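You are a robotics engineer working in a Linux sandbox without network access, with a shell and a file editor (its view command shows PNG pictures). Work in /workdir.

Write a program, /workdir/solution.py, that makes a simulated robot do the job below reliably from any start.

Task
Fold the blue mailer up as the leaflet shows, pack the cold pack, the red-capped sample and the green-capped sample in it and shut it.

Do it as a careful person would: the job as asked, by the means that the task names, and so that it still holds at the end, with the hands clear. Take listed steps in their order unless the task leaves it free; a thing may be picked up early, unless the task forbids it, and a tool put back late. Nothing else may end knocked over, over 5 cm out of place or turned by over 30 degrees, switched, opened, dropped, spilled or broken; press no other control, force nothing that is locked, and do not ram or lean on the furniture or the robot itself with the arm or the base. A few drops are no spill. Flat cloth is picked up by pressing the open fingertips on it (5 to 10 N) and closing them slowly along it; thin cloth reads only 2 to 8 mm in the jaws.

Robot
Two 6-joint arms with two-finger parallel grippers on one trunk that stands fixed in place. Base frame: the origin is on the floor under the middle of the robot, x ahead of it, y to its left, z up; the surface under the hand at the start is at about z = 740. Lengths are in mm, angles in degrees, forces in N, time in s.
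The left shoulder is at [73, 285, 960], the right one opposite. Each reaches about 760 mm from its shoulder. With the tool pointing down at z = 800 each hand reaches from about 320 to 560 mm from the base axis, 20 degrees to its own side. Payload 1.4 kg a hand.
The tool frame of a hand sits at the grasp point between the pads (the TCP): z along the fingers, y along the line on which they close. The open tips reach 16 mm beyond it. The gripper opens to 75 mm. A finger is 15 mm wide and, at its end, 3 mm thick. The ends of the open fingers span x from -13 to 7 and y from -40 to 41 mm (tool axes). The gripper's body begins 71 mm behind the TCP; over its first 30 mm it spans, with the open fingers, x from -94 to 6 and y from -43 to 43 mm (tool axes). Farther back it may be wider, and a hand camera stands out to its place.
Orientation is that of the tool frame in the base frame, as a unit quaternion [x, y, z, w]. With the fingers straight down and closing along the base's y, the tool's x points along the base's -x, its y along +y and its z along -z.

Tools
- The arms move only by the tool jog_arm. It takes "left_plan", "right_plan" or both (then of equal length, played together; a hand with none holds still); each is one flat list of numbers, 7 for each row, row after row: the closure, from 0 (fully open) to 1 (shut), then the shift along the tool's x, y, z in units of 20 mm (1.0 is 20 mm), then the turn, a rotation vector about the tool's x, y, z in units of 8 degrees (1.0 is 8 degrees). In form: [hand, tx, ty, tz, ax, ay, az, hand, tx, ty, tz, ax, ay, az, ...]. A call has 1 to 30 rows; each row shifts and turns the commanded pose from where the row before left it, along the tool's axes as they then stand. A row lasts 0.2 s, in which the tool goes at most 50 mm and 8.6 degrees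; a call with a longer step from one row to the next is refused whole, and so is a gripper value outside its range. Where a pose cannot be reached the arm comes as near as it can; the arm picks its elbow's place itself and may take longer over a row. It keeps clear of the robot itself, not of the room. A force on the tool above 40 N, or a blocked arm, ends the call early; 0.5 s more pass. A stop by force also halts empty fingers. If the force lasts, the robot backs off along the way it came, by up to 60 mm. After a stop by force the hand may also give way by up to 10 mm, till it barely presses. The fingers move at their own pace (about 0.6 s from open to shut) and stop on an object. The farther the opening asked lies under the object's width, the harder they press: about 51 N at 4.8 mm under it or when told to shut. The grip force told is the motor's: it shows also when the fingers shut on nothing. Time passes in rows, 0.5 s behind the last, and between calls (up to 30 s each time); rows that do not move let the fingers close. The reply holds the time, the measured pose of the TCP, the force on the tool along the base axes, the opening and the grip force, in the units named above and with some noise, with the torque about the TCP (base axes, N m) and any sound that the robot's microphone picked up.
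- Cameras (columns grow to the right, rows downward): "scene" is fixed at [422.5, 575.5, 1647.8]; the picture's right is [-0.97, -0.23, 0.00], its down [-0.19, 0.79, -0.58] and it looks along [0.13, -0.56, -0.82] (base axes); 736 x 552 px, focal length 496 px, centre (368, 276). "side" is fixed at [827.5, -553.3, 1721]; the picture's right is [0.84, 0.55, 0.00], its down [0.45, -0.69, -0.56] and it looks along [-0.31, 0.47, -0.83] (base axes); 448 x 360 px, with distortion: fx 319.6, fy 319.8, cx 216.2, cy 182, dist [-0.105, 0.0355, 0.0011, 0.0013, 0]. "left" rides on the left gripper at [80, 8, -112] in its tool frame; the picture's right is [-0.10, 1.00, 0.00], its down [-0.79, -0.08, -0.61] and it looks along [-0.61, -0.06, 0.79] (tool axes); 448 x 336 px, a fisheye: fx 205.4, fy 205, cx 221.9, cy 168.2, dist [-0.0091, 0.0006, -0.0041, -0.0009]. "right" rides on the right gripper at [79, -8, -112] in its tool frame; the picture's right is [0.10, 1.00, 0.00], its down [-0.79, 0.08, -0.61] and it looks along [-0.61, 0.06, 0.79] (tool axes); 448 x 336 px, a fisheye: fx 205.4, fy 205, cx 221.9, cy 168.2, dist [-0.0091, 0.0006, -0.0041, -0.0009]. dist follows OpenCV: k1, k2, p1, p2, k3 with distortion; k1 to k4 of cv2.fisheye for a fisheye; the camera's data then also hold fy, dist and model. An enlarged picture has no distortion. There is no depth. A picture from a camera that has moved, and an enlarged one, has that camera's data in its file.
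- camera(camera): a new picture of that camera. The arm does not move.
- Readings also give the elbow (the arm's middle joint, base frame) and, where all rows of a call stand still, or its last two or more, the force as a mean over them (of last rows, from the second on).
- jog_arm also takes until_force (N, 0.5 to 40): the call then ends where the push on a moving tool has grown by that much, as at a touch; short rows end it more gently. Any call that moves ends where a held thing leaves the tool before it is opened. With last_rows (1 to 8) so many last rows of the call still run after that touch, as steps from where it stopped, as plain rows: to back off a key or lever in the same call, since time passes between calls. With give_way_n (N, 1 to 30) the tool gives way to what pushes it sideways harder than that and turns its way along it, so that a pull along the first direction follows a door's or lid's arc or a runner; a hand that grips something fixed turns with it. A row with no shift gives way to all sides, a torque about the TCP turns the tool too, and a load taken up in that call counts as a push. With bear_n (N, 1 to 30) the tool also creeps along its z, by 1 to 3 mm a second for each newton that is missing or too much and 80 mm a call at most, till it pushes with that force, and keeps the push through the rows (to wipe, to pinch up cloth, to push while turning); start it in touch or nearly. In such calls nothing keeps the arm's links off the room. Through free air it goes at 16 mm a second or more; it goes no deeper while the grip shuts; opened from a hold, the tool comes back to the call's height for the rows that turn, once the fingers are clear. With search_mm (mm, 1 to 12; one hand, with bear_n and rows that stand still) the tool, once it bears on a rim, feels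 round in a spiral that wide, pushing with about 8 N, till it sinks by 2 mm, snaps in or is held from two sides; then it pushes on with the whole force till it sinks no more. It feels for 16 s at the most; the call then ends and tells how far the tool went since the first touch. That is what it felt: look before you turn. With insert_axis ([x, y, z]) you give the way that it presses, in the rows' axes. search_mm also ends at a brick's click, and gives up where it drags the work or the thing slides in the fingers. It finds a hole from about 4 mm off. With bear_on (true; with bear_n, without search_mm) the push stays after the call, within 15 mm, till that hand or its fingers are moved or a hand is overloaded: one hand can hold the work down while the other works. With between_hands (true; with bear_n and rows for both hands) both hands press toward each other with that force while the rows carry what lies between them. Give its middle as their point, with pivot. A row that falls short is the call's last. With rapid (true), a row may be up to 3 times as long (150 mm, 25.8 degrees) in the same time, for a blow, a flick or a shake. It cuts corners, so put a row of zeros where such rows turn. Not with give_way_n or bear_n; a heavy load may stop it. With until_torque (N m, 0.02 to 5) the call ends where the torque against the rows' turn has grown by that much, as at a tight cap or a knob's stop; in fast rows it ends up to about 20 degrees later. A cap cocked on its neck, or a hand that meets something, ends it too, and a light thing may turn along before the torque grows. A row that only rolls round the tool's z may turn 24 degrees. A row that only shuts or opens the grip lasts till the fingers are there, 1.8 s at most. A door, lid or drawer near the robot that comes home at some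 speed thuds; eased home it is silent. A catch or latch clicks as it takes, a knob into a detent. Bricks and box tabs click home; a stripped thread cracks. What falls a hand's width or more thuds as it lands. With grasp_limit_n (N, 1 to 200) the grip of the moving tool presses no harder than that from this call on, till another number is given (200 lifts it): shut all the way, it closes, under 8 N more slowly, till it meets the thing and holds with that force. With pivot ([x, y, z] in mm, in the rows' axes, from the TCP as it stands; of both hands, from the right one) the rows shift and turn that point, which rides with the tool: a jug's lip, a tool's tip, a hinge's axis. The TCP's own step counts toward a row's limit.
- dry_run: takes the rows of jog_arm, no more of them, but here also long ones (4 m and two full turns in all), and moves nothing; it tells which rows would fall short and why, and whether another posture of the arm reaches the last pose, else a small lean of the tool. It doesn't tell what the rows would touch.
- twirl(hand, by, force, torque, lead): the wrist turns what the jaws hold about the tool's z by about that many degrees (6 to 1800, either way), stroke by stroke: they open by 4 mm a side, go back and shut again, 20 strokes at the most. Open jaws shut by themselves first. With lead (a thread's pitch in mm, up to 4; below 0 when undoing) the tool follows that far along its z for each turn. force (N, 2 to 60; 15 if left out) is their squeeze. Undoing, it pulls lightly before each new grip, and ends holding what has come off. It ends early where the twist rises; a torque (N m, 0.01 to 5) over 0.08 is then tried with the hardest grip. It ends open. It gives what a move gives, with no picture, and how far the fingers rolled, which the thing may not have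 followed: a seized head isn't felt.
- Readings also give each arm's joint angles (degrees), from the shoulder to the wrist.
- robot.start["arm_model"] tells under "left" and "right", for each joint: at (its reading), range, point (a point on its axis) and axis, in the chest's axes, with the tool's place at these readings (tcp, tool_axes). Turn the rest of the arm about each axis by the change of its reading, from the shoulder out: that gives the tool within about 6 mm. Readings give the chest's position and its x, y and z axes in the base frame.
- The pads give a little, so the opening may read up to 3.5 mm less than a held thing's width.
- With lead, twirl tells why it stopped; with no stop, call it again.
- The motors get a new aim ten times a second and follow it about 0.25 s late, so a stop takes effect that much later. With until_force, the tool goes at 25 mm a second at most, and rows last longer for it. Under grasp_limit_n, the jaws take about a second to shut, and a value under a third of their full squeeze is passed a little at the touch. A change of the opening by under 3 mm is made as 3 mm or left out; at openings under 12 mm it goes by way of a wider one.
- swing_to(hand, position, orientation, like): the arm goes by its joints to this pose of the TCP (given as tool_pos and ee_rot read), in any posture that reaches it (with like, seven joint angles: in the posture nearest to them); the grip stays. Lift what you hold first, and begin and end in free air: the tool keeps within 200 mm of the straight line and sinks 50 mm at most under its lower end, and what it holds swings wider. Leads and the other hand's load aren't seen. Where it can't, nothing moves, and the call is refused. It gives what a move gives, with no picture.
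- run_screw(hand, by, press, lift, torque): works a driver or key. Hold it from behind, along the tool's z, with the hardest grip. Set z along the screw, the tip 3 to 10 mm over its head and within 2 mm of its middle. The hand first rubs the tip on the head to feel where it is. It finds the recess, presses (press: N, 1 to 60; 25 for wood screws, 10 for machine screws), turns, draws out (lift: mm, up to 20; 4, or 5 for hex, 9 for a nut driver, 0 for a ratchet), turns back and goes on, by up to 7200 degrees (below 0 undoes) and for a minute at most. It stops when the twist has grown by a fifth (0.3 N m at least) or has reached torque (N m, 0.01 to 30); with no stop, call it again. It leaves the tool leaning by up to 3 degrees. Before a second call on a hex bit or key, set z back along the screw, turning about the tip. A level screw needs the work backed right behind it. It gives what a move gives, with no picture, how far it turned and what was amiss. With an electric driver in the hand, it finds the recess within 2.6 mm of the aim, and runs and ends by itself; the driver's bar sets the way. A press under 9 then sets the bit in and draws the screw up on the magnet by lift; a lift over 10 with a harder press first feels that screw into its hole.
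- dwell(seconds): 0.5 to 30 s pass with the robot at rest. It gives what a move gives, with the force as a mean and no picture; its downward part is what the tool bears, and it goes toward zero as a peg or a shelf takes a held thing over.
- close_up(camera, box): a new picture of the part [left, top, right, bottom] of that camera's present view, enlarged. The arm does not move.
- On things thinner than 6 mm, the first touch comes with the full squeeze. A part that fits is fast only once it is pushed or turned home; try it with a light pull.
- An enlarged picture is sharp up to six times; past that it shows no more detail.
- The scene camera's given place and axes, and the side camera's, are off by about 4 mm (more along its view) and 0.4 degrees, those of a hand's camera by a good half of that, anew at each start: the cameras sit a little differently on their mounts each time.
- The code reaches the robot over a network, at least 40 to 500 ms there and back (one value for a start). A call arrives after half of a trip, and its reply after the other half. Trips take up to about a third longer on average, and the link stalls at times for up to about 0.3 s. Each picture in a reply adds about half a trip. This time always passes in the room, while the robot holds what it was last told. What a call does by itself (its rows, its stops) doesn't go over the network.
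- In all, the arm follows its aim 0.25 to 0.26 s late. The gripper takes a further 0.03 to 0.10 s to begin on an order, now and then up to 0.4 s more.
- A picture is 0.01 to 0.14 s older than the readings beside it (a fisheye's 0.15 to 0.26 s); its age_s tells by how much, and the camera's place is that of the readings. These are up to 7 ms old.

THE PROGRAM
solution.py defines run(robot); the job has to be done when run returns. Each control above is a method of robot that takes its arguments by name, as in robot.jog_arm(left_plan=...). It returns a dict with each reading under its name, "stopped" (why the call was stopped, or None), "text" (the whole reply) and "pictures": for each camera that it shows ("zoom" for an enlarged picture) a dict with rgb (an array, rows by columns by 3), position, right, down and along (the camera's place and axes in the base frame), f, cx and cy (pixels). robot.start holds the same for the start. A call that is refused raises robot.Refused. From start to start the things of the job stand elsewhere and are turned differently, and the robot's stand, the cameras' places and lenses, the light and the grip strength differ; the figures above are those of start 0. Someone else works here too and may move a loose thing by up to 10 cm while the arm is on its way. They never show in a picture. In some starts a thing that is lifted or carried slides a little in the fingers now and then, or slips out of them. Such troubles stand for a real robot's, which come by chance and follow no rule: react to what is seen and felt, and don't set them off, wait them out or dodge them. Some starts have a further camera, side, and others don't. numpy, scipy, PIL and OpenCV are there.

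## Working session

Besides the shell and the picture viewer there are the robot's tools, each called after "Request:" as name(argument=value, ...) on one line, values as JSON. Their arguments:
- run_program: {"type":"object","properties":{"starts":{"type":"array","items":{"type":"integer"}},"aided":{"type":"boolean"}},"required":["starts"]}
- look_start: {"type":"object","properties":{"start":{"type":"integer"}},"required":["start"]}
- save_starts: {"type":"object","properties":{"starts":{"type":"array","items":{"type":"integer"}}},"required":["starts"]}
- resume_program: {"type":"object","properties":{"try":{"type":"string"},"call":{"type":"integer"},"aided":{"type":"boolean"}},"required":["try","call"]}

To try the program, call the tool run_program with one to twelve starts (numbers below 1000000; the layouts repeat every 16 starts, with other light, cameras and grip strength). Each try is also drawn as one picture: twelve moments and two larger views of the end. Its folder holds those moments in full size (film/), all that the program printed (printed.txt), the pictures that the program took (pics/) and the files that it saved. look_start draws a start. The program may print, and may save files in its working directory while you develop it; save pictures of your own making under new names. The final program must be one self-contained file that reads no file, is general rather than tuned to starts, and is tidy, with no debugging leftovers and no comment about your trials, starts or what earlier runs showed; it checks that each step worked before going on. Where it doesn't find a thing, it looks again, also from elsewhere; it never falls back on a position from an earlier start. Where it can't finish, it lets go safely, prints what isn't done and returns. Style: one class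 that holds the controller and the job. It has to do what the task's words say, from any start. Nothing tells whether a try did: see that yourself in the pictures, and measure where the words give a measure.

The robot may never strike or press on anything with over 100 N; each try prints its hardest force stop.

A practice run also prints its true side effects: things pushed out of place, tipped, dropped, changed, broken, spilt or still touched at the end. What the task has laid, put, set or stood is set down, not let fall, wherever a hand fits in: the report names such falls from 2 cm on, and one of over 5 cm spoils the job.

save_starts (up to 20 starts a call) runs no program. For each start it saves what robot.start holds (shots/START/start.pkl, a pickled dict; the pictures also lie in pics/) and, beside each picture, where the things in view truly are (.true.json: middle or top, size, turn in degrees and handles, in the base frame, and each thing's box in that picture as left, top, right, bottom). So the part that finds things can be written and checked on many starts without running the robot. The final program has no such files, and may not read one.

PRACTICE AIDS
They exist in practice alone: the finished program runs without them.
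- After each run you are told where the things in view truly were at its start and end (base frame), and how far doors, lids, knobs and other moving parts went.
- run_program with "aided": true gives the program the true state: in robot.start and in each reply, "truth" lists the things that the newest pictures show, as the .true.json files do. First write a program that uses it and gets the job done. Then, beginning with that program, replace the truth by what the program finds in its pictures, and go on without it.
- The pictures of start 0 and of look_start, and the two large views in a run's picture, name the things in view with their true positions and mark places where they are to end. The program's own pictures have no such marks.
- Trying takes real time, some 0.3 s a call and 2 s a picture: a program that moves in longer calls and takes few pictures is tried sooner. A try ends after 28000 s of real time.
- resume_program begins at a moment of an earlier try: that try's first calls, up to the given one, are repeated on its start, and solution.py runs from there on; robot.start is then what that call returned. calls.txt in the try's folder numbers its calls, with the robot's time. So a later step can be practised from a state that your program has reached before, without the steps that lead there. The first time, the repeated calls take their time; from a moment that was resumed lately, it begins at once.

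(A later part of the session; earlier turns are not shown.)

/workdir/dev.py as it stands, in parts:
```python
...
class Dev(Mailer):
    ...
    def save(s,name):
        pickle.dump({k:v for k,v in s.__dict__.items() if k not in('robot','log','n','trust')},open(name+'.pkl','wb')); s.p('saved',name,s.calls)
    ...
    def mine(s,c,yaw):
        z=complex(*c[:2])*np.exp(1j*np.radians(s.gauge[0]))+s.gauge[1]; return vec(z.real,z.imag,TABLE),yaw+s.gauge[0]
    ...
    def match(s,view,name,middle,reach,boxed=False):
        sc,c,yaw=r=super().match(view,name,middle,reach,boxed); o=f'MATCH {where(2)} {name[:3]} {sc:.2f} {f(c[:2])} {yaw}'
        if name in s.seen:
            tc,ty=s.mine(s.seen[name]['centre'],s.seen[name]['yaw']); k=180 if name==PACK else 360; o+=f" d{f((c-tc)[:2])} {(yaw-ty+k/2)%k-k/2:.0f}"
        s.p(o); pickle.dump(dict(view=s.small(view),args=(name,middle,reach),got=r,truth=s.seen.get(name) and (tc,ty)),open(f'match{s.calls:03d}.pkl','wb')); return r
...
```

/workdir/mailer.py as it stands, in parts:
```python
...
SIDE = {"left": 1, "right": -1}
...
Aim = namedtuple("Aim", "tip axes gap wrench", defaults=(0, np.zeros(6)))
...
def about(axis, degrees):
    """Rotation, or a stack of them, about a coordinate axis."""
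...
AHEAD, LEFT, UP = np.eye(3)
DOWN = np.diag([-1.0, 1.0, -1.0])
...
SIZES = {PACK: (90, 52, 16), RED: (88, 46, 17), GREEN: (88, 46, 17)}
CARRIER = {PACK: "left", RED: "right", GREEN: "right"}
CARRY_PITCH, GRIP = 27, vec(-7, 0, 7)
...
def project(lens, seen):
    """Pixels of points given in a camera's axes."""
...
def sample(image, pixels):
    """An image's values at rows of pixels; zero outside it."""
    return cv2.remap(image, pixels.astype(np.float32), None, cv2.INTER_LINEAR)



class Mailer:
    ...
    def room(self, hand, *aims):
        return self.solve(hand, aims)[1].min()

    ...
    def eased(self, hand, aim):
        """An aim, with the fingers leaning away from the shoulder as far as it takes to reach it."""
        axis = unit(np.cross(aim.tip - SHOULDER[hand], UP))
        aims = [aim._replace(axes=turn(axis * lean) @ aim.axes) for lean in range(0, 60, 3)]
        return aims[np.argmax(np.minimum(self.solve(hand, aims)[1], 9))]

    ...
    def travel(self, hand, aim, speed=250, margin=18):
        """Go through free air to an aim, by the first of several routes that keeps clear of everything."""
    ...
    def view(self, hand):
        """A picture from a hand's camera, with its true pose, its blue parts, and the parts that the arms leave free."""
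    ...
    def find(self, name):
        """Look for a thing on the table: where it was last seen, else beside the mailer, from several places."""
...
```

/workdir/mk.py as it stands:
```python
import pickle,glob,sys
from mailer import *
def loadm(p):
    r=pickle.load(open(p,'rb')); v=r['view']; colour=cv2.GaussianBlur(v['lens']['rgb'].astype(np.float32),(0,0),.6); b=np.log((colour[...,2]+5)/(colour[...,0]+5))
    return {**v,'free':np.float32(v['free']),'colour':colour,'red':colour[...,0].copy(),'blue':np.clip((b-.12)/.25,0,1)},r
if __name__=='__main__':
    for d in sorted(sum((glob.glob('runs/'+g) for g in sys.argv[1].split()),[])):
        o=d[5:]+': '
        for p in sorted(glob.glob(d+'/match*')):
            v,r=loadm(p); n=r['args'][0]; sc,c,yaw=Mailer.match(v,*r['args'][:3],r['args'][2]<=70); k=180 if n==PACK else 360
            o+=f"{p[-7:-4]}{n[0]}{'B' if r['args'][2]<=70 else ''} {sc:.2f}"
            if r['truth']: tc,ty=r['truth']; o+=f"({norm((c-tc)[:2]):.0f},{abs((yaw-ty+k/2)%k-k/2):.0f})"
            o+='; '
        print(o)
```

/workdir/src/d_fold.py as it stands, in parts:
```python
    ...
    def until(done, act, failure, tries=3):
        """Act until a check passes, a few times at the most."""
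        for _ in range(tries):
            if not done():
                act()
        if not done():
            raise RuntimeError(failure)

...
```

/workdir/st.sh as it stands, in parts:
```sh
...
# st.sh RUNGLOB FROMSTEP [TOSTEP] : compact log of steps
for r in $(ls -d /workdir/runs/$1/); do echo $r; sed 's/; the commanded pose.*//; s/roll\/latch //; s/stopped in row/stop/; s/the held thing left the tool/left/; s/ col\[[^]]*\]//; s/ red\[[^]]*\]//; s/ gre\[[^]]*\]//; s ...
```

View /tmp/a.png

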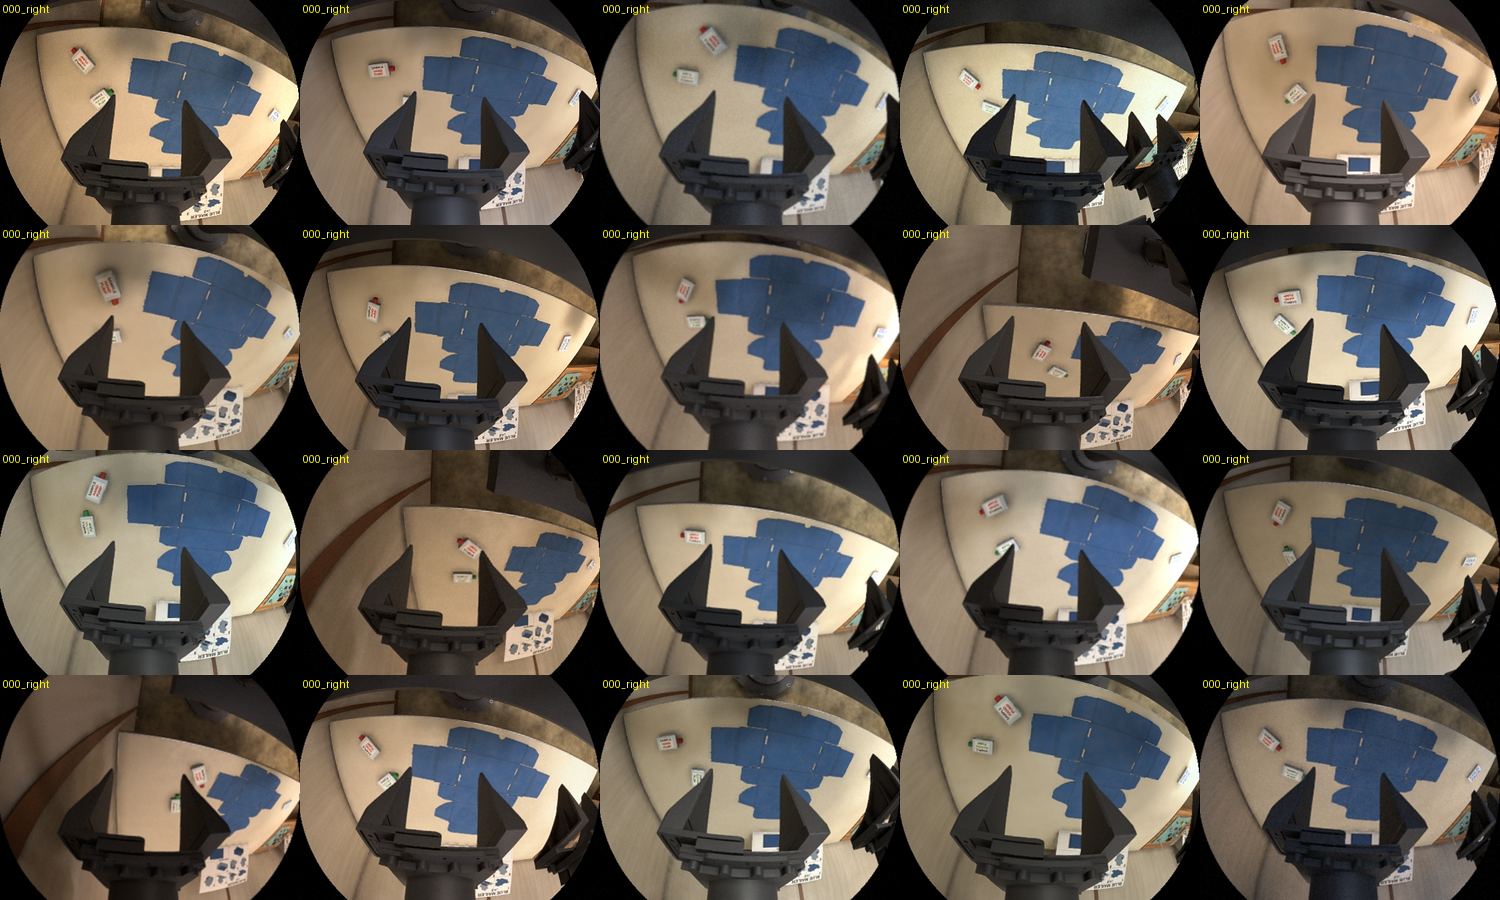

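```bash
cd /workdir; cat > solution.py <<'X'
import sys; sys.path.insert(0,'/workdir')
from dev import *
def run(robot):
    s=Dev(robot); s.trust=False
    try: s.until(lambda: s.calibrated, s.calibrate, "cal")
    except Exception as e: print(e); return
    for name in SIZES:
        hand=CARRIER[name]
        try: s.find(name)
        except Exception as e: print(e)
        c,yaw=s.mine(s.true[name]['centre'],s.true[name]['yaw'])
        for d in ((25,0,140),(60,-70*SIDE[hand],140),(-30,40*SIDE[hand],110)):
            a=s.eased(hand,Aim(c+d,DOWN,75))
            if s.room(hand,a)>2:
                s.travel(hand,a); s.match(s.view(hand),name,c+(7,-4,0),170)
        for more in (0,180):
            Q=about(Z,yaw+more); a=s.eased(hand,Aim(c+Q@GRIP+UP*50,Q@DOWN,75))
            if s.room(hand,a)>2:
                try: s.travel(hand,a); s.match(s.view(hand),name,c+(3,5,0),110)
                except Exception as e: pass
X
```

```text
(no output)
```

Request:
run_program(starts=[117,203,210,217,218,207,209,204], aided=true)

```text
start 117: the program ran to its end; ended at 195 s after 89 calls; force stops 0; side effects: none; picture: runs/100_start117/film.png
truly, at the start (base frame, mm): blue mailer middle [388.0, -52.0, 741.0], turned -95.0 degrees; cold pack middle [427.0, 362.0, 748.0], turned -68.0 degrees; blue mailer inside top [392.0, -52.0, 743.0], turned -95.0 degrees; red-capped sample middle [342.0, -449.0, 748.0], turned -66.0 degrees; green-capped sample middle [481.0, -410.0, 748.0], turned -57.0 degrees; blue mailer right inner wall middle [368.0, -265.0, 741.0], turned to 0.0 degrees (shut 90.0, open 0.0); blue mailer right wall top middle [372.0, -226.0, 741.0], turned to 0.0 degrees (shut 90.0, open 0.0); blue mailer right front ear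 middle [280.0, -165.0, 741.0], turned to -0.0 degrees (shut 90.0, open 0.0); blue mailer right outer wall middle [375.0, -186.0, 741.0], turned to 0.0 degrees (shut 90.0, open 0.0); blue mailer right back ear middle [473.0, -183.0, 741.0], turned to 0.0 degrees (shut 90.0, open 0.0); blue mailer front wall middle [291.0, -43.0, 741.0], turned to 0.0 degrees (shut 90.0, open 0.0); blue mailer back wall middle [486.0, -61.0, 741.0], turned to -0.0 degrees (shut 90.0, open 0.0); blue mailer left inner wall middle [408.0, 161.0, 741.0], turned to 0.0 degrees (shut 90.0, open 0.0); blue mailer right lid wing middle [571.0, -184.0, 741.0], turned to 0.0 degrees (shut 90.0, open 0.0); blue mailer left wall top middle [404.0, 122.0, 741.0], turned to 0.0 degrees (shut 90.0, open 0.0); blue mailer left front ear middle [303.0, 79.0, 741.0], turned to -0.0 degrees (shut 90.0, open 0.0)
truly, at the end (base frame, mm): blue mailer middle [388.0, -52.0, 741.0], turned -95.0 degrees; cold pack middle [427.0, 362.0, 748.0], turned -68.0 degrees; blue mailer inside top [392.0, -52.0, 743.0], turned -95.0 degrees; red-capped sample middle [342.0, -449.0, 748.0], turned -66.0 degrees; green-capped sample middle [481.0, -410.0, 748.0], turned -57.0 degrees; blue mailer right inner wall middle [368.0, -265.0, 741.0], turned to 0.0 degrees (shut 90.0, open 0.0); blue mailer left inner wall middle [408.0, 161.0, 741.0], turned to 0.0 degrees (shut 90.0, open 0.0); blue mailer right wall top middle [372.0, -226.0, 741.0], turned to 0.0 degrees (shut 90.0, open 0.0); blue mailer right back ear middle [473.0, -183.0, 741.0], turned to 0.0 degrees (shut 90.0, open 0.0); blue mailer left wall top middle [404.0, 122.0, 741.0], turned to 0.0 degrees (shut 90.0, open 0.0); blue mailer right outer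 wall middle [375.0, -186.0, 741.0], turned to 0.0 degrees (shut 90.0, open 0.0); blue mailer right lid wing middle [571.0, -184.0, 741.0], turned to 0.0 degrees (shut 90.0, open 0.0); blue mailer left outer wall middle [401.0, 83.0, 741.0], turned to 0.0 degrees (shut 90.0, open 0.0); blue mailer left back ear middle [496.0, 61.0, 741.0], turned to 0.0 degrees (shut 90.0, open 0.0); blue mailer left front ear middle [303.0, 79.0, 741.0], turned to -0.0 degrees (shut 90.0, open 0.0); blue mailer right front ear middle [280.0, -165.0, 741.0], turned to -0.0 degrees (shut 90.0, open 0.0)
truly, parts that move: blue mailer right inner wall turns from 90 (shut) to 0 (open) degrees: 0 at the start, 0 to 0 on the way, 0 at the end; blue mailer right wall top turns from 90 (shut) to 0 (open) degrees: 0 at the start, 0 to 0 on the way, 0 at the end; blue mailer right front ear turns from 90 (shut) to 0 (open) degrees: -0 at the start, -0 to -0 on the way, -0 at the end; blue mailer right outer wall turns from 90 (shut) to 0 (open) degrees: 0 at the start, 0 to 0 on the way, 0 at the end; blue mailer right back ear turns from 90 (shut) to 0 (open) degrees: 0 at the start, 0 to 0 on the way, 0 at the end; blue mailer front wall turns from 90 (shut) to 0 (open) degrees: 0 at the start, 0 to 0 on the way, 0 at the end; blue mailer back wall turns from 90 (shut) to 0 (open) degrees: -0 at the start, -0 to -0 on the way, -0 at the end; blue mailer left inner wall turns from 90 (shut) to 0 (open) degrees: 0 at the start, 0 to 0 on the way, 0 at the end

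start 203: the program ran to its end; ended at 200 s after 93 calls; force stops 0; side effects: none; picture: runs/100_start203/film.png
truly, at the start (base frame, mm): blue mailer middle [389.0, -4.0, 741.0], turned -93.0 degrees; cold pack middle [373.0, 462.0, 748.0], turned 162.0 degrees; blue mailer inside top [393.0, -4.0, 743.0], turned -93.0 degrees; red-capped sample middle [359.0, -371.0, 748.0], turned 47.0 degrees; green-capped sample middle [476.0, -298.0, 748.0], turned 70.0 degrees; blue mailer front wall middle [292.0, 2.0, 741.0], turned to 0.0 degrees (shut 90.0, open 0.0); blue mailer left front ear middle [300.0, 125.0, 741.0], turned to -0.0 degrees (shut 90.0, open 0.0); blue mailer right front ear middle [285.0, -120.0, 741.0], turned to -0.0 degrees (shut 90.0, open 0.0); blue mailer left outer wall middle [398.0, 131.0, 741.0], turned to 0.0 degrees (shut 90.0, open 0.0); blue mailer left wall top middle [400.0, 171.0, 741.0], turned to 0.0 degrees (shut 90.0, open 0.0); blue mailer right outer wall middle [381.0, -139.0, 741.0], turned to 0.0 degrees (shut 90.0, open 0.0); blue mailer right wall top middle [379.0, -178.0, 741.0], turned to 0.0 degrees (shut 90.0, open 0.0); blue mailer left inner wall middle [402.0, 210.0, 741.0], turned to 0.0 degrees (shut 90.0, open 0.0); blue mailer right inner wall middle [376.0, -217.0, 741.0], turned to 0.0 degrees (shut 90.0, open 0.0); blue mailer back wall middle [487.0, -10.0, 741.0], turned to -0.0 degrees (shut 90.0, open 0.0); blue mailer left back ear middle [493.0, 113.0, 741.0], turned to 0.0 degrees (shut 90.0, open 0.0)
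truly, at the end (base frame, mm): blue mailer middle [389.0, -4.0, 741.0], turned -93.0 degrees; cold pack middle [373.0, 462.0, 748.0], turned 162.0 degrees; blue mailer inside top [393.0, -4.0, 743.0], turned -93.0 degrees; red-capped sample middle [359.0, -371.0, 748.0], turned 47.0 degrees; green-capped sample middle [476.0, -298.0, 748.0], turned 70.0 degrees; blue mailer right inner wall middle [376.0, -217.0, 741.0], turned to 0.0 degrees (shut 90.0, open 0.0); blue mailer right wall top middle [379.0, -178.0, 741.0], turned to 0.0 degrees (shut 90.0, open 0.0); blue mailer right back ear middle [478.0, -132.0, 741.0], turned to 0.0 degrees (shut 90.0, open 0.0); blue mailer right outer wall middle [381.0, -139.0, 741.0], turned to 0.0 degrees (shut 90.0, open 0.0); blue mailer right lid wing middle [576.0, -130.0, 741.0], turned to 0.0 degrees (shut 90.0, open 0.0); blue mailer left inner wall middle [402.0, 210.0, 741.0], turned to 0.0 degrees (shut 90.0, open 0.0); blue mailer right front ear middle [285.0, -120.0, 741.0], turned to -0.0 degrees (shut 90.0, open 0.0); blue mailer back wall middle [487.0, -10.0, 741.0], turned to -0.0 degrees (shut 90.0, open 0.0); blue mailer left wall top middle [400.0, 171.0, 741.0], turned to 0.0 degrees (shut 90.0, open 0.0); blue mailer lid middle [583.0, -16.0, 741.0], turned to -0.0 degrees (shut 90.0, open 0.0); blue mailer left outer wall middle [398.0, 131.0, 741.0], turned to 0.0 degrees (shut 90.0, open 0.0)
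truly, parts that move: blue mailer front wall turns from 90 (shut) to 0 (open) degrees: 0 at the start, 0 to 0 on the way, 0 at the end; blue mailer left front ear turns from 90 (shut) to 0 (open) degrees: -0 at the start, -0 to -0 on the way, -0 at the end; blue mailer right front ear turns from 90 (shut) to 0 (open) degrees: -0 at the start, -0 to -0 on the way, -0 at the end; blue mailer left outer wall turns from 90 (shut) to 0 (open) degrees: 0 at the start, 0 to 0 on the way, 0 at the end; blue mailer left wall top turns from 90 (shut) to 0 (open) degrees: 0 at the start, 0 to 0 on the way, 0 at the end; blue mailer right outer wall turns from 90 (shut) to 0 (open) degrees: 0 at the start, 0 to 0 on the way, 0 at the end; blue mailer right wall top turns from 90 (shut) to 0 (open) degrees: 0 at the start, 0 to 0 on the way, 0 at the end; blue mailer left inner wall turns from 90 (shut) to 0 (open) degrees: 0 at the start, 0 to 0 on the way, 0 at the end

start 210: the program ran to its end; ended at 158 s after 84 calls; force stops 0; side effects: none; picture: runs/100_start210/film.png
truly, at the start (base frame, mm): blue mailer middle [335.0, -49.0, 741.0], turned -90.0 degrees; cold pack middle [362.0, 420.0, 748.0], turned 158.0 degrees; blue mailer inside top [339.0, -49.0, 743.0], turned -90.0 degrees; red-capped sample middle [276.0, -379.0, 748.0], turned 153.0 degrees; green-capped sample middle [388.0, -424.0, 748.0], turned -179.0 degrees; blue mailer right wall top middle [334.0, -224.0, 741.0], turned to 0.0 degrees (shut 90.0, open 0.0); blue mailer right inner wall middle [333.0, -263.0, 741.0], turned to 0.0 degrees (shut 90.0, open 0.0); blue mailer left front ear middle [239.0, 74.0, 741.0], turned to -0.0 degrees (shut 90.0, open 0.0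); blue mailer right outer wall middle [334.0, -184.0, 741.0], turned to 0.0 degrees (shut 90.0, open 0.0); blue mailer left outer wall middle [336.0, 86.0, 741.0], turned to 0.0 degrees (shut 90.0, open 0.0); blue mailer left wall top middle [336.0, 126.0, 741.0], turned to 0.0 degrees (shut 90.0, open 0.0); blue mailer front wall middle [237.0, -48.0, 741.0], turned to 0.0 degrees (shut 90.0, open 0.0); blue mailer right front ear middle [237.0, -171.0, 741.0], turned to -0.0 degrees (shut 90.0, open 0.0); blue mailer right back ear middle [431.0, -172.0, 741.0], turned to 0.0 degrees (shut 90.0, open 0.0); blue mailer left inner wall middle [337.0, 165.0, 741.0], turned to 0.0 degrees (shut 90.0, open 0.0); blue mailer left back ear middle [433.0, 73.0, 741.0], turned to 0.0 degrees (shut 90.0, open 0.0)
truly, at the end (base frame, mm): blue mailer middle [335.0, -49.0, 741.0], turned -90.0 degrees; cold pack middle [362.0, 420.0, 748.0], turned 158.0 degrees; blue mailer inside top [339.0, -49.0, 743.0], turned -90.0 degrees; red-capped sample middle [276.0, -379.0, 748.0], turned 153.0 degrees; green-capped sample middle [388.0, -424.0, 748.0], turned -179.0 degrees; blue mailer right inner wall middle [333.0, -263.0, 741.0], turned to 0.0 degrees (shut 90.0, open 0.0); blue mailer right wall top middle [334.0, -224.0, 741.0], turned to 0.0 degrees (shut 90.0, open 0.0); blue mailer right outer wall middle [334.0, -184.0, 741.0], turned to 0.0 degrees (shut 90.0, open 0.0); blue mailer left inner wall middle [337.0, 165.0, 741.0], turned to 0.0 degrees (shut 90.0, open 0.0); blue mailer right back ear middle [431.0, -172.0, 741.0], turned to 0.0 degrees (shut 90.0, open 0.0); blue mailer right front ear middle [237.0, -171.0, 741.0], turned to -0.0 degrees (shut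 90.0, open 0.0); blue mailer left wall top middle [336.0, 126.0, 741.0], turned to 0.0 degrees (shut 90.0, open 0.0); blue mailer right lid wing middle [529.0, -165.0, 741.0], turned to 0.0 degrees (shut 90.0, open 0.0); blue mailer left outer wall middle [336.0, 86.0, 741.0], turned to 0.0 degrees (shut 90.0, open 0.0); blue mailer left back ear middle [433.0, 73.0, 741.0], turned to 0.0 degrees (shut 90.0, open 0.0); blue mailer left front ear middle [239.0, 74.0, 741.0], turned to -0.0 degrees (shut 90.0, open 0.0)
truly, parts that move: blue mailer right wall top turns from 90 (shut) to 0 (open) degrees: 0 at the start, 0 to 0 on the way, 0 at the end; blue mailer right inner wall turns from 90 (shut) to 0 (open) degrees: 0 at the start, 0 to 0 on the way, 0 at the end; blue mailer left front ear turns from 90 (shut) to 0 (open) degrees: -0 at the start, -0 to -0 on the way, -0 at the end; blue mailer right outer wall turns from 90 (shut) to 0 (open) degrees: 0 at the start, 0 to 0 on the way, 0 at the end; blue mailer left outer wall turns from 90 (shut) to 0 (open) degrees: 0 at the start, 0 to 0 on the way, 0 at the end; blue mailer left wall top turns from 90 (shut) to 0 (open) degrees: 0 at the start, 0 to 0 on the way, 0 at the end; blue mailer front wall turns from 90 (shut) to 0 (open) degrees: 0 at the start, 0 to 0 on the way, 0 at the end; blue mailer right front ear turns from 90 (shut) to 0 (open) degrees: -0 at the start, -0 to -0 on the way, -0 at the end

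start 217: the program ran to its end; ended at 186 s after 89 calls; force stops 0; side effects: none; picture: runs/100_start217/film.png
truly, at the start (base frame, mm): blue mailer middle [387.0, 33.0, 741.0], turned -93.0 degrees; cold pack middle [384.0, 458.0, 748.0], turned -11.0 degrees; blue mailer inside top [391.0, 33.0, 743.0], turned -93.0 degrees; red-capped sample middle [359.0, -348.0, 748.0], turned 94.0 degrees; green-capped sample middle [499.0, -268.0, 748.0], turned -7.0 degrees; blue mailer right front ear middle [285.0, -85.0, 741.0], turned to -0.0 degrees (shut 90.0, open 0.0); blue mailer front wall middle [289.0, 38.0, 741.0], turned to 0.0 degrees (shut 90.0, open 0.0); blue mailer right wall top middle [379.0, -141.0, 741.0], turned to 0.0 degrees (shut 90.0, open 0.0); blue mailer left front ear middle [296.0, 160.0, 741.0], turned to -0.0 degrees (shut 90.0, open 0.0); blue mailer right outer wall middle [381.0, -101.0, 741.0], turned to 0.0 degrees (shut 90.0, open 0.0); blue mailer right inner wall middle [377.0, -180.0, 741.0], turned to 0.0 degrees (shut 90.0, open 0.0); blue mailer left outer wall middle [393.0, 168.0, 741.0], turned to 0.0 degrees (shut 90.0, open 0.0); blue mailer right back ear middle [478.0, -93.0, 741.0], turned to 0.0 degrees (shut 90.0, open 0.0); blue mailer left wall top middle [394.0, 208.0, 741.0], turned to 0.0 degrees (shut 90.0, open 0.0); blue mailer left inner wall middle [396.0, 247.0, 741.0], turned to 0.0 degrees (shut 90.0, open 0.0); blue mailer back wall middle [485.0, 29.0, 741.0], turned to -0.0 degrees (shut 90.0, open 0.0)
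truly, at the end (base frame, mm): blue mailer middle [387.0, 33.0, 741.0], turned -93.0 degrees; cold pack middle [384.0, 458.0, 748.0], turned -11.0 degrees; blue mailer inside top [391.0, 33.0, 743.0], turned -93.0 degrees; red-capped sample middle [359.0, -348.0, 748.0], turned 94.0 degrees; green-capped sample middle [499.0, -268.0, 748.0], turned -7.0 degrees; blue mailer right inner wall middle [377.0, -180.0, 741.0], turned to 0.0 degrees (shut 90.0, open 0.0); blue mailer right wall top middle [379.0, -141.0, 741.0], turned to 0.0 degrees (shut 90.0, open 0.0); blue mailer right back ear middle [478.0, -93.0, 741.0], turned to 0.0 degrees (shut 90.0, open 0.0); blue mailer right lid wing middle [576.0, -89.0, 741.0], turned to 0.0 degrees (shut 90.0, open 0.0); blue mailer right outer wall middle [381.0, -101.0, 741.0], turned to 0.0 degrees (shut 90.0, open 0.0); blue mailer left inner wall middle [396.0, 247.0, 741.0], turned to 0.0 degrees (shut 90.0, open 0.0); blue mailer left wall top middle [394.0, 208.0, 741.0], turned to 0.0 degrees (shut 90.0, open 0.0); blue mailer right front ear middle [285.0, -85.0, 741.0], turned to -0.0 degrees (shut 90.0, open 0.0); blue mailer left outer wall middle [393.0, 168.0, 741.0], turned to 0.0 degrees (shut 90.0, open 0.0); blue mailer back wall middle [485.0, 29.0, 741.0], turned to -0.0 degrees (shut 90.0, open 0.0); blue mailer lid middle [581.0, 25.0, 741.0], turned to -0.0 degrees (shut 90.0, open 0.0)
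truly, parts that move: blue mailer right front ear turns from 90 (shut) to 0 (open) degrees: -0 at the start, -0 to -0 on the way, -0 at the end; blue mailer front wall turns from 90 (shut) to 0 (open) degrees: 0 at the start, 0 to 0 on the way, 0 at the end; blue mailer right wall top turns from 90 (shut) to 0 (open) degrees: 0 at the start, 0 to 0 on the way, 0 at the end; blue mailer left front ear turns from 90 (shut) to 0 (open) degrees: -0 at the start, -0 to -0 on the way, -0 at the end; blue mailer right outer wall turns from 90 (shut) to 0 (open) degrees: 0 at the start, 0 to 0 on the way, 0 at the end; blue mailer right inner wall turns from 90 (shut) to 0 (open) degrees: 0 at the start, 0 to 0 on the way, 0 at the end; blue mailer left outer wall turns from 90 (shut) to 0 (open) degrees: 0 at the start, 0 to 0 on the way, 0 at the end; blue mailer right back ear turns from 90 (shut) to 0 (open) degrees: 0 at the start, 0 to 0 on the way, 0 at the end

start 218: the program ran to its end; ended at 195 s after 92 calls; force stops 0; side effects: none; picture: runs/100_start218/film.png
truly, at the start (base frame, mm): blue mailer middle [349.0, 61.0, 741.0], turned -90.0 degrees; cold pack middle [339.0, 470.0, 748.0], turned 175.0 degrees; blue mailer inside top [353.0, 61.0, 743.0], turned -90.0 degrees; red-capped sample middle [285.0, -261.0, 748.0], turned -137.0 degrees; green-capped sample middle [402.0, -340.0, 748.0], turned -95.0 degrees; blue mailer right wall top middle [349.0, -114.0, 741.0], turned to 0.0 degrees (shut 90.0, open 0.0); blue mailer right inner wall middle [349.0, -153.0, 741.0], turned to 0.0 degrees (shut 90.0, open 0.0); blue mailer left front ear middle [252.0, 184.0, 741.0], turned to -0.0 degrees (shut 90.0, open 0.0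); blue mailer right outer wall middle [349.0, -74.0, 741.0], turned to 0.0 degrees (shut 90.0, open 0.0); blue mailer left outer wall middle [349.0, 196.0, 741.0], turned to 0.0 degrees (shut 90.0, open 0.0); blue mailer right front ear middle [252.0, -62.0, 741.0], turned to -0.0 degrees (shut 90.0, open 0.0); blue mailer left wall top middle [349.0, 236.0, 741.0], turned to 0.0 degrees (shut 90.0, open 0.0); blue mailer front wall middle [251.0, 61.0, 741.0], turned to 0.0 degrees (shut 90.0, open 0.0); blue mailer left inner wall middle [349.0, 275.0, 741.0], turned to 0.0 degrees (shut 90.0, open 0.0); blue mailer right back ear middle [446.0, -61.0, 741.0], turned to 0.0 degrees (shut 90.0, open 0.0); blue mailer left back ear middle [446.0, 184.0, 741.0], turned to 0.0 degrees (shut 90.0, open 0.0)
truly, at the end (base frame, mm): blue mailer middle [349.0, 61.0, 741.0], turned -90.0 degrees; cold pack middle [339.0, 470.0, 748.0], turned 175.0 degrees; blue mailer inside top [353.0, 61.0, 743.0], turned -90.0 degrees; red-capped sample middle [285.0, -261.0, 748.0], turned -137.0 degrees; green-capped sample middle [402.0, -340.0, 748.0], turned -95.0 degrees; blue mailer left inner wall middle [349.0, 275.0, 741.0], turned to 0.0 degrees (shut 90.0, open 0.0); blue mailer right inner wall middle [349.0, -153.0, 741.0], turned to 0.0 degrees (shut 90.0, open 0.0); blue mailer left wall top middle [349.0, 236.0, 741.0], turned to 0.0 degrees (shut 90.0, open 0.0); blue mailer right wall top middle [349.0, -114.0, 741.0], turned to 0.0 degrees (shut 90.0, open 0.0); blue mailer left outer wall middle [349.0, 196.0, 741.0], turned to 0.0 degrees (shut 90.0, open 0.0); blue mailer right outer wall middle [349.0, -74.0, 741.0], turned to 0.0 degrees (shut 90.0, open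 0.0); blue mailer right back ear middle [446.0, -61.0, 741.0], turned to 0.0 degrees (shut 90.0, open 0.0); blue mailer left front ear middle [252.0, 184.0, 741.0], turned to -0.0 degrees (shut 90.0, open 0.0); blue mailer left back ear middle [446.0, 184.0, 741.0], turned to 0.0 degrees (shut 90.0, open 0.0); blue mailer right front ear middle [252.0, -62.0, 741.0], turned to -0.0 degrees (shut 90.0, open 0.0); blue mailer right lid wing middle [544.0, -53.0, 741.0], turned to 0.0 degrees (shut 90.0, open 0.0)
truly, parts that move: blue mailer right wall top turns from 90 (shut) to 0 (open) degrees: 0 at the start, 0 to 0 on the way, 0 at the end; blue mailer right inner wall turns from 90 (shut) to 0 (open) degrees: 0 at the start, 0 to 0 on the way, 0 at the end; blue mailer left front ear turns from 90 (shut) to 0 (open) degrees: -0 at the start, -0 to -0 on the way, -0 at the end; blue mailer right outer wall turns from 90 (shut) to 0 (open) degrees: 0 at the start, 0 to 0 on the way, 0 at the end; blue mailer left outer wall turns from 90 (shut) to 0 (open) degrees: 0 at the start, 0 to 0 on the way, 0 at the end; blue mailer right front ear turns from 90 (shut) to 0 (open) degrees: -0 at the start, -0 to -0 on the way, -0 at the end; blue mailer left wall top turns from 90 (shut) to 0 (open) degrees: 0 at the start, 0 to 0 on the way, 0 at the end; blue mailer front wall turns from 90 (shut) to 0 (open) degrees: 0 at the start, 0 to 0 on the way, 0 at the end

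start 207: the program ran to its end; ended at 224 s after 91 calls; force stops 0; side effects: none; picture: runs/100_start207/film.png
truly, at the start (base frame, mm): blue mailer middle [337.0, 49.0, 741.0], turned -86.0 degrees; cold pack middle [365.0, 479.0, 748.0], turned 94.0 degrees; blue mailer inside top [341.0, 50.0, 743.0], turned -86.0 degrees; red-capped sample middle [335.0, -305.0, 748.0], turned -29.0 degrees; green-capped sample middle [443.0, -265.0, 748.0], turned 97.0 degrees; blue mailer right front ear middle [248.0, -79.0, 741.0], turned to -0.0 degrees (shut 90.0, open 0.0); blue mailer left outer wall middle [328.0, 184.0, 741.0], turned to 0.0 degrees (shut 90.0, open 0.0); blue mailer right outer wall middle [346.0, -85.0, 741.0], turned to 0.0 degrees (shut 90.0, open 0.0); blue mailer left front ear middle [232.0, 165.0, 741.0], turned to -0.0 degrees (shut 90.0, open 0.0); blue mailer left wall top middle [325.0, 224.0, 741.0], turned to 0.0 degrees (shut 90.0, open 0.0); blue mailer right wall top middle [348.0, -125.0, 741.0], turned to 0.0 degrees (shut 90.0, open 0.0); blue mailer right inner wall middle [351.0, -164.0, 741.0], turned to 0.0 degrees (shut 90.0, open 0.0); blue mailer left inner wall middle [323.0, 263.0, 741.0], turned to 0.0 degrees (shut 90.0, open 0.0); blue mailer front wall middle [239.0, 43.0, 741.0], turned to 0.0 degrees (shut 90.0, open 0.0); blue mailer left back ear middle [425.0, 178.0, 741.0], turned to 0.0 degrees (shut 90.0, open 0.0); blue mailer right back ear middle [441.0, -67.0, 741.0], turned to 0.0 degrees (shut 90.0, open 0.0)
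truly, at the end (base frame, mm): blue mailer middle [337.0, 49.0, 741.0], turned -86.0 degrees; cold pack middle [365.0, 479.0, 748.0], turned 94.0 degrees; blue mailer inside top [341.0, 50.0, 743.0], turned -86.0 degrees; red-capped sample middle [335.0, -305.0, 748.0], turned -29.0 degrees; green-capped sample middle [443.0, -265.0, 748.0], turned 97.0 degrees; blue mailer right inner wall middle [351.0, -164.0, 741.0], turned to 0.0 degrees (shut 90.0, open 0.0); blue mailer right wall top middle [348.0, -125.0, 741.0], turned to 0.0 degrees (shut 90.0, open 0.0); blue mailer right back ear middle [441.0, -67.0, 741.0], turned to 0.0 degrees (shut 90.0, open 0.0); blue mailer right outer wall middle [346.0, -85.0, 741.0], turned to 0.0 degrees (shut 90.0, open 0.0); blue mailer left inner wall middle [323.0, 263.0, 741.0], turned to 0.0 degrees (shut 90.0, open 0.0); blue mailer right lid wing middle [538.0, -52.0, 741.0], turned to 0.0 degrees (shut 90.0, open 0.0); blue mailer left wall top middle [325.0, 224.0, 741.0], turned to 0.0 degrees (shut 90.0, open 0.0); blue mailer right front ear middle [248.0, -79.0, 741.0], turned to -0.0 degrees (shut 90.0, open 0.0); blue mailer left outer wall middle [328.0, 184.0, 741.0], turned to 0.0 degrees (shut 90.0, open 0.0); blue mailer left back ear middle [425.0, 178.0, 741.0], turned to 0.0 degrees (shut 90.0, open 0.0); blue mailer back wall middle [435.0, 56.0, 741.0], turned to -0.0 degrees (shut 90.0, open 0.0)
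truly, parts that move: blue mailer right front ear turns from 90 (shut) to 0 (open) degrees: -0 at the start, -0 to -0 on the way, -0 at the end; blue mailer left outer wall turns from 90 (shut) to 0 (open) degrees: 0 at the start, 0 to 0 on the way, 0 at the end; blue mailer right outer wall turns from 90 (shut) to 0 (open) degrees: 0 at the start, 0 to 0 on the way, 0 at the end; blue mailer left front ear turns from 90 (shut) to 0 (open) degrees: -0 at the start, -0 to -0 on the way, -0 at the end; blue mailer left wall top turns from 90 (shut) to 0 (open) degrees: 0 at the start, 0 to 0 on the way, 0 at the end; blue mailer right wall top turns from 90 (shut) to 0 (open) degrees: 0 at the start, 0 to 0 on the way, 0 at the end; blue mailer right inner wall turns from 90 (shut) to 0 (open) degrees: 0 at the start, 0 to 0 on the way, 0 at the end; blue mailer left inner wall turns from 90 (shut) to 0 (open) degrees: 0 at the start, 0 to 0 on the way, 0 at the end

start 209: the program ran to its end; ended at 201 s after 91 calls; force stops 0; side effects: none; picture: runs/100_start209/film.png
truly, at the start (base frame, mm): blue mailer middle [337.0, 86.0, 741.0], turned -97.0 degrees; cold pack middle [350.0, 490.0, 748.0], turned 12.0 degrees; blue mailer inside top [341.0, 85.0, 743.0], turned -97.0 degrees; red-capped sample middle [312.0, -253.0, 748.0], turned -87.0 degrees; green-capped sample middle [413.0, -283.0, 748.0], turned 36.0 degrees; blue mailer left front ear middle [255.0, 219.0, 741.0], turned to -0.0 degrees (shut 90.0, open 0.0); blue mailer right front ear middle [226.0, -24.0, 741.0], turned to -0.0 degrees (shut 90.0, open 0.0); blue mailer right wall top middle [316.0, -88.0, 741.0], turned to 0.0 degrees (shut 90.0, open 0.0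); blue mailer left outer wall middle [353.0, 220.0, 741.0], turned to 0.0 degrees (shut 90.0, open 0.0); blue mailer right inner wall middle [311.0, -127.0, 741.0], turned to 0.0 degrees (shut 90.0, open 0.0); blue mailer right outer wall middle [321.0, -48.0, 741.0], turned to 0.0 degrees (shut 90.0, open 0.0); blue mailer front wall middle [240.0, 98.0, 741.0], turned to 0.0 degrees (shut 90.0, open 0.0); blue mailer left wall top middle [357.0, 260.0, 741.0], turned to 0.0 degrees (shut 90.0, open 0.0); blue mailer left inner wall middle [362.0, 299.0, 741.0], turned to 0.0 degrees (shut 90.0, open 0.0); blue mailer left back ear middle [447.0, 196.0, 741.0], turned to 0.0 degrees (shut 90.0, open 0.0); blue mailer back wall middle [434.0, 74.0, 741.0], turned to -0.0 degrees (shut 90.0, open 0.0)
truly, at the end (base frame, mm): blue mailer middle [337.0, 86.0, 741.0], turned -97.0 degrees; cold pack middle [350.0, 490.0, 748.0], turned 12.0 degrees; blue mailer inside top [341.0, 85.0, 743.0], turned -97.0 degrees; red-capped sample middle [312.0, -253.0, 748.0], turned -87.0 degrees; green-capped sample middle [413.0, -283.0, 748.0], turned 36.0 degrees; blue mailer left inner wall middle [362.0, 299.0, 741.0], turned to 0.0 degrees (shut 90.0, open 0.0); blue mailer right inner wall middle [311.0, -127.0, 741.0], turned to 0.0 degrees (shut 90.0, open 0.0); blue mailer right wall top middle [316.0, -88.0, 741.0], turned to 0.0 degrees (shut 90.0, open 0.0); blue mailer left wall top middle [357.0, 260.0, 741.0], turned to 0.0 degrees (shut 90.0, open 0.0); blue mailer right back ear middle [418.0, -47.0, 741.0], turned to 0.0 degrees (shut 90.0, open 0.0); blue mailer right outer wall middle [321.0, -48.0, 741.0], turned to 0.0 degrees (shut 90.0, open 0.0); blue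 mailer right lid wing middle [516.0, -51.0, 741.0], turned to 0.0 degrees (shut 90.0, open 0.0); blue mailer left outer wall middle [353.0, 220.0, 741.0], turned to 0.0 degrees (shut 90.0, open 0.0); blue mailer left front ear middle [255.0, 219.0, 741.0], turned to -0.0 degrees (shut 90.0, open 0.0); blue mailer left back ear middle [447.0, 196.0, 741.0], turned to 0.0 degrees (shut 90.0, open 0.0); blue mailer right front ear middle [226.0, -24.0, 741.0], turned to -0.0 degrees (shut 90.0, open 0.0)
truly, parts that move: blue mailer left front ear turns from 90 (shut) to 0 (open) degrees: -0 at the start, -0 to -0 on the way, -0 at the end; blue mailer right front ear turns from 90 (shut) to 0 (open) degrees: -0 at the start, -0 to -0 on the way, -0 at the end; blue mailer right wall top turns from 90 (shut) to 0 (open) degrees: 0 at the start, 0 to 0 on the way, 0 at the end; blue mailer left outer wall turns from 90 (shut) to 0 (open) degrees: 0 at the start, 0 to 0 on the way, 0 at the end; blue mailer right inner wall turns from 90 (shut) to 0 (open) degrees: 0 at the start, 0 to 0 on the way, 0 at the end; blue mailer right outer wall turns from 90 (shut) to 0 (open) degrees: 0 at the start, 0 to 0 on the way, 0 at the end; blue mailer front wall turns from 90 (shut) to 0 (open) degrees: 0 at the start, 0 to 0 on the way, 0 at the end; blue mailer left wall top turns from 90 (shut) to 0 (open) degrees: 0 at the start, 0 to 0 on the way, 0 at the end

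start 204: the program ran to its end; ended at 150 s after 86 calls; force stops 0; side effects: none; picture: runs/100_start204/film.png
truly, at the start (base frame, mm): blue mailer middle [349.0, -89.0, 741.0], turned -90.0 degrees; cold pack middle [356.0, 345.0, 748.0], turned 66.0 degrees; blue mailer inside top [353.0, -89.0, 743.0], turned -90.0 degrees; red-capped sample middle [306.0, -451.0, 748.0], turned 17.0 degrees; green-capped sample middle [457.0, -411.0, 748.0], turned -46.0 degrees; blue mailer right wall top middle [349.0, -264.0, 741.0], turned to 0.0 degrees (shut 90.0, open 0.0); blue mailer right outer wall middle [349.0, -224.0, 741.0], turned to 0.0 degrees (shut 90.0, open 0.0); blue mailer right front ear middle [252.0, -212.0, 741.0], turned to -0.0 degrees (shut 90.0, open 0.0); blue mailer right inner wall middle [349.0, -303.0, 741.0], turned to 0.0 degrees (shut 90.0, open 0.0); blue mailer right back ear middle [446.0, -212.0, 741.0], turned to 0.0 degrees (shut 90.0, open 0.0); blue mailer front wall middle [251.0, -89.0, 741.0], turned to 0.0 degrees (shut 90.0, open 0.0); blue mailer left inner wall middle [349.0, 125.0, 741.0], turned to 0.0 degrees (shut 90.0, open 0.0); blue mailer back wall middle [447.0, -89.0, 741.0], turned to -0.0 degrees (shut 90.0, open 0.0); blue mailer left wall top middle [349.0, 86.0, 741.0], turned to 0.0 degrees (shut 90.0, open 0.0); blue mailer right lid wing middle [544.0, -203.0, 741.0], turned to 0.0 degrees (shut 90.0, open 0.0); blue mailer left outer wall middle [349.0, 46.0, 741.0], turned to 0.0 degrees (shut 90.0, open 0.0)
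truly, at the end (base frame, mm): blue mailer middle [349.0, -89.0, 741.0], turned -90.0 degrees; cold pack middle [356.0, 345.0, 748.0], turned 66.0 degrees; blue mailer inside top [353.0, -89.0, 743.0], turned -90.0 degrees; red-capped sample middle [306.0, -451.0, 748.0], turned 17.0 degrees; green-capped sample middle [457.0, -411.0, 748.0], turned -46.0 degrees; blue mailer right inner wall middle [349.0, -303.0, 741.0], turned to 0.0 degrees (shut 90.0, open 0.0); blue mailer right wall top middle [349.0, -264.0, 741.0], turned to 0.0 degrees (shut 90.0, open 0.0); blue mailer right back ear middle [446.0, -212.0, 741.0], turned to 0.0 degrees (shut 90.0, open 0.0); blue mailer right outer wall middle [349.0, -224.0, 741.0], turned to 0.0 degrees (shut 90.0, open 0.0); blue mailer left inner wall middle [349.0, 125.0, 741.0], turned to 0.0 degrees (shut 90.0, open 0.0); blue mailer right lid wing middle [544.0, -203.0, 741.0], turned to 0.0 degrees (shut 90.0, open 0.0); blue mailer left wall top middle [349.0, 86.0, 741.0], turned to 0.0 degrees (shut 90.0, open 0.0); blue mailer right front ear middle [252.0, -212.0, 741.0], turned to -0.0 degrees (shut 90.0, open 0.0); blue mailer left outer wall middle [349.0, 46.0, 741.0], turned to 0.0 degrees (shut 90.0, open 0.0); blue mailer back wall middle [447.0, -89.0, 741.0], turned to -0.0 degrees (shut 90.0, open 0.0); blue mailer left back ear middle [446.0, 34.0, 741.0], turned to 0.0 degrees (shut 90.0, open 0.0)
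truly, parts that move: blue mailer right wall top turns from 90 (shut) to 0 (open) degrees: 0 at the start, 0 to 0 on the way, 0 at the end; blue mailer right outer wall turns from 90 (shut) to 0 (open) degrees: 0 at the start, 0 to 0 on the way, 0 at the end; blue mailer right front ear turns from 90 (shut) to 0 (open) degrees: -0 at the start, -0 to -0 on the way, -0 at the end; blue mailer right inner wall turns from 90 (shut) to 0 (open) degrees: 0 at the start, 0 to 0 on the way, 0 at the end; blue mailer right back ear turns from 90 (shut) to 0 (open) degrees: 0 at the start, 0 to 0 on the way, 0 at the end; blue mailer front wall turns from 90 (shut) to 0 (open) degrees: 0 at the start, 0 to 0 on the way, 0 at the end; blue mailer left inner wall turns from 90 (shut) to 0 (open) degrees: 0 at the start, 0 to 0 on the way, 0 at the end; blue mailer back wall turns from 90 (shut) to 0 (open) degrees: -0 at the start, -0 to -0 on the way, -0 at the end
```

```bash
cd /workdir; cp mailer.py solution.py; python3 mk.py '100_*' | sed 's/[0-9][0-9][0-9]\([crg]\)/\1/g'; cat > rect.py <<'E'
import sys,glob
from mk import *
from PIL import Image
def rect(v,c,yaw,z,half=(70,45),res=.5):
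    u=np.arange(-half[0],half[0],res)+res/2; w=np.arange(-half[1],half[1],res)+res/2
    g=np.stack(np.broadcast_arrays(u,-w[:,None],z),-1)@about(Z,yaw).T+c
    return sample(v['colour'],project(v['lens'],(g-v['eye'])@v['frame']))
if __name__=='__main__':
    ims=[]
    for p in sorted(glob.glob('runs/'+sys.argv[1]+'/match*')):
        v,r=loadm(p)
        if r['args'][0][0]==sys.argv[2] and r['truth'] and r['args'][2]==int(sys.argv[3]): ims.append(rect(v,*r['truth'],16.))
    ims=ims[:30]
    while len(ims)%5: ims.append(ims[0]*0)
    Image.fromarray(np.uint8(np.vstack([np.hstack(ims[i:i+5]) for i in range(0,len(ims),5)]))).save('/tmp/a.png')
E
python3 rect.py '100_*' c 110
```

```text
100_start117: c 0.59(5,0); c 0.62(2,0); c 0.31(4,0); c 0.57(1,2); c 0.66(1,0); c 0.44(9,4); r 0.79(2,0); r 0.76(4,0); r 0.76(2,0); r 0.72(4,0); r 0.80(1,0); g 0.78(2,1); g 0.80(4,1); g 0.78(5,1); g 0.79(4,1); g 0.82(3,1); 
100_start203: c 0.81(2,0); c 0.69(4,0); c 0.79(2,0); c 0.67(3,2); c 0.60(3,2); r 0.86(0,1); r 0.80(1,1); r 0.72(1,1); r 0.67(1,1); r 0.55(1,1); r 0.86(1,1); g 0.80(2,2); g 0.80(1,0); g 0.76(1,0); g 0.75(1,4); g 0.58(1,0); g 0.88(1,0); 
100_start204: c 0.80(2,2); c 0.77(1,0); c 0.85(2,0); c 0.67(2,0); c 0.72(1,2); r 0.80(1,1); r 0.80(1,1); r 0.79(1,1); r 0.78(1,1); r 0.66(1,1); g 0.81(0,2); g 0.85(1,0); g 0.86(1,0); g 0.82(1,2); g 0.82(1,0); 
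100_start207: c 0.73(3,1); c 0.79(2,1); c 0.75(2,1); c 0.63(4,3); c 0.66(1,1); c 0.83(3,1); r 0.78(3,0); r 0.78(4,0); r 0.73(1,0); r 0.73(1,2); r 0.75(1,0); g 0.79(2,2); g 0.81(1,0); g 0.81(1,0); g 0.75(1,2); g 0.48(3,0); g 0.78(1,0); 
100_start209: c 0.43(2,0); c 0.57(3,6); c 0.50(5,2); c 0.63(2,0); c 0.59(1,0); c 0.63(3,2); r 0.79(3,1); r 0.79(2,1); r 0.74(2,1); r 0.73(2,1); r 0.78(1,1); r 0.61(1,1); g 0.80(1,0); g 0.83(2,0); g 0.80(3,0); g 0.73(2,0); g 0.62(1,0); 
100_start210: c 0.64(3,0); c 0.77(2,0); c 0.68(2,0); c 0.72(1,0); c 0.66(1,0); r 0.73(0,1); r 0.78(1,1); r 0.71(1,1); r 0.73(1,1); r 0.76(3,1); g 0.84(2,1); g 0.82(1,1); g 0.79(1,1); g 0.79(1,1); g 0.66(1,1); 
100_start217: c 0.73(1,1); c 0.73(1,1); c 0.67(1,1); c 0.74(1,1); c 0.75(1,1); r 0.80(2,0); r 0.78(1,0); r 0.71(3,0); r 0.76(1,0); r 0.55(1,0); r 0.79(1,0); g 0.71(3,3); g 0.83(1,1); g 0.75(7,1); g 0.79(1,1); g 0.78(1,1); 
100_start218: c 0.87(1,0); c 0.80(2,0); c 0.84(2,0); c 0.80(3,0); c 0.70(1,0); r 0.44(35,8); r 0.75(2,0); r 0.77(1,0); r 0.73(1,0); r 0.73(1,0); r 0.59(14,24); g 0.76(0,2); g 0.83(2,0); g 0.76(1,0); g 0.77(2,0); g 0.82(1,0); g 0.63(1,0); 
```

View /tmp/a.png

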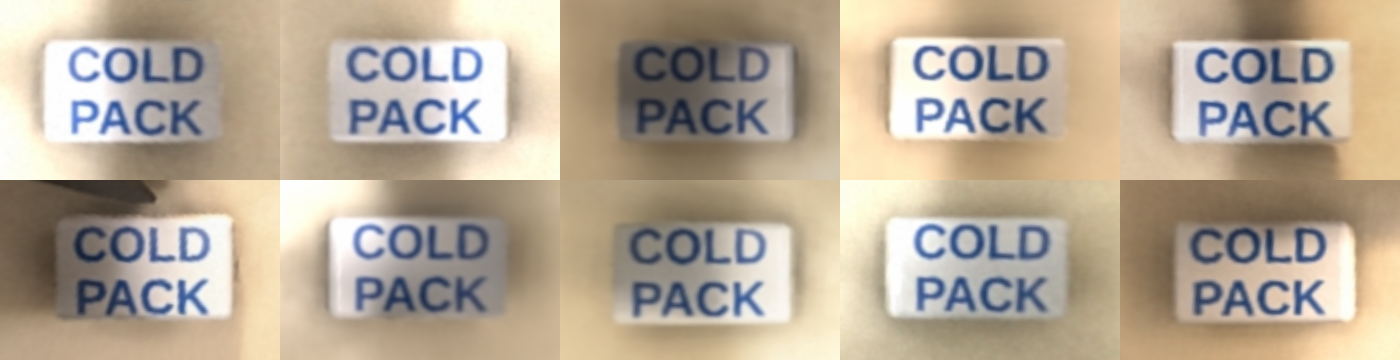

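```bash
cd /workdir; python3 rect.py '100_*' r 110; cp /tmp/a.png /tmp/r.png; python3 rect.py '100_*' g 110; python3 -c "
from PIL import Image
a,b=Image.open('/tmp/r.png'),Image.open('/tmp/a.png'); c=Image.new('RGB',(a.width,a.height+b.height)); c.paste(a,(0,0)); c.paste(b,(0,a.height)); c.save('/tmp/a.png')"
```

```text
(no output)
```

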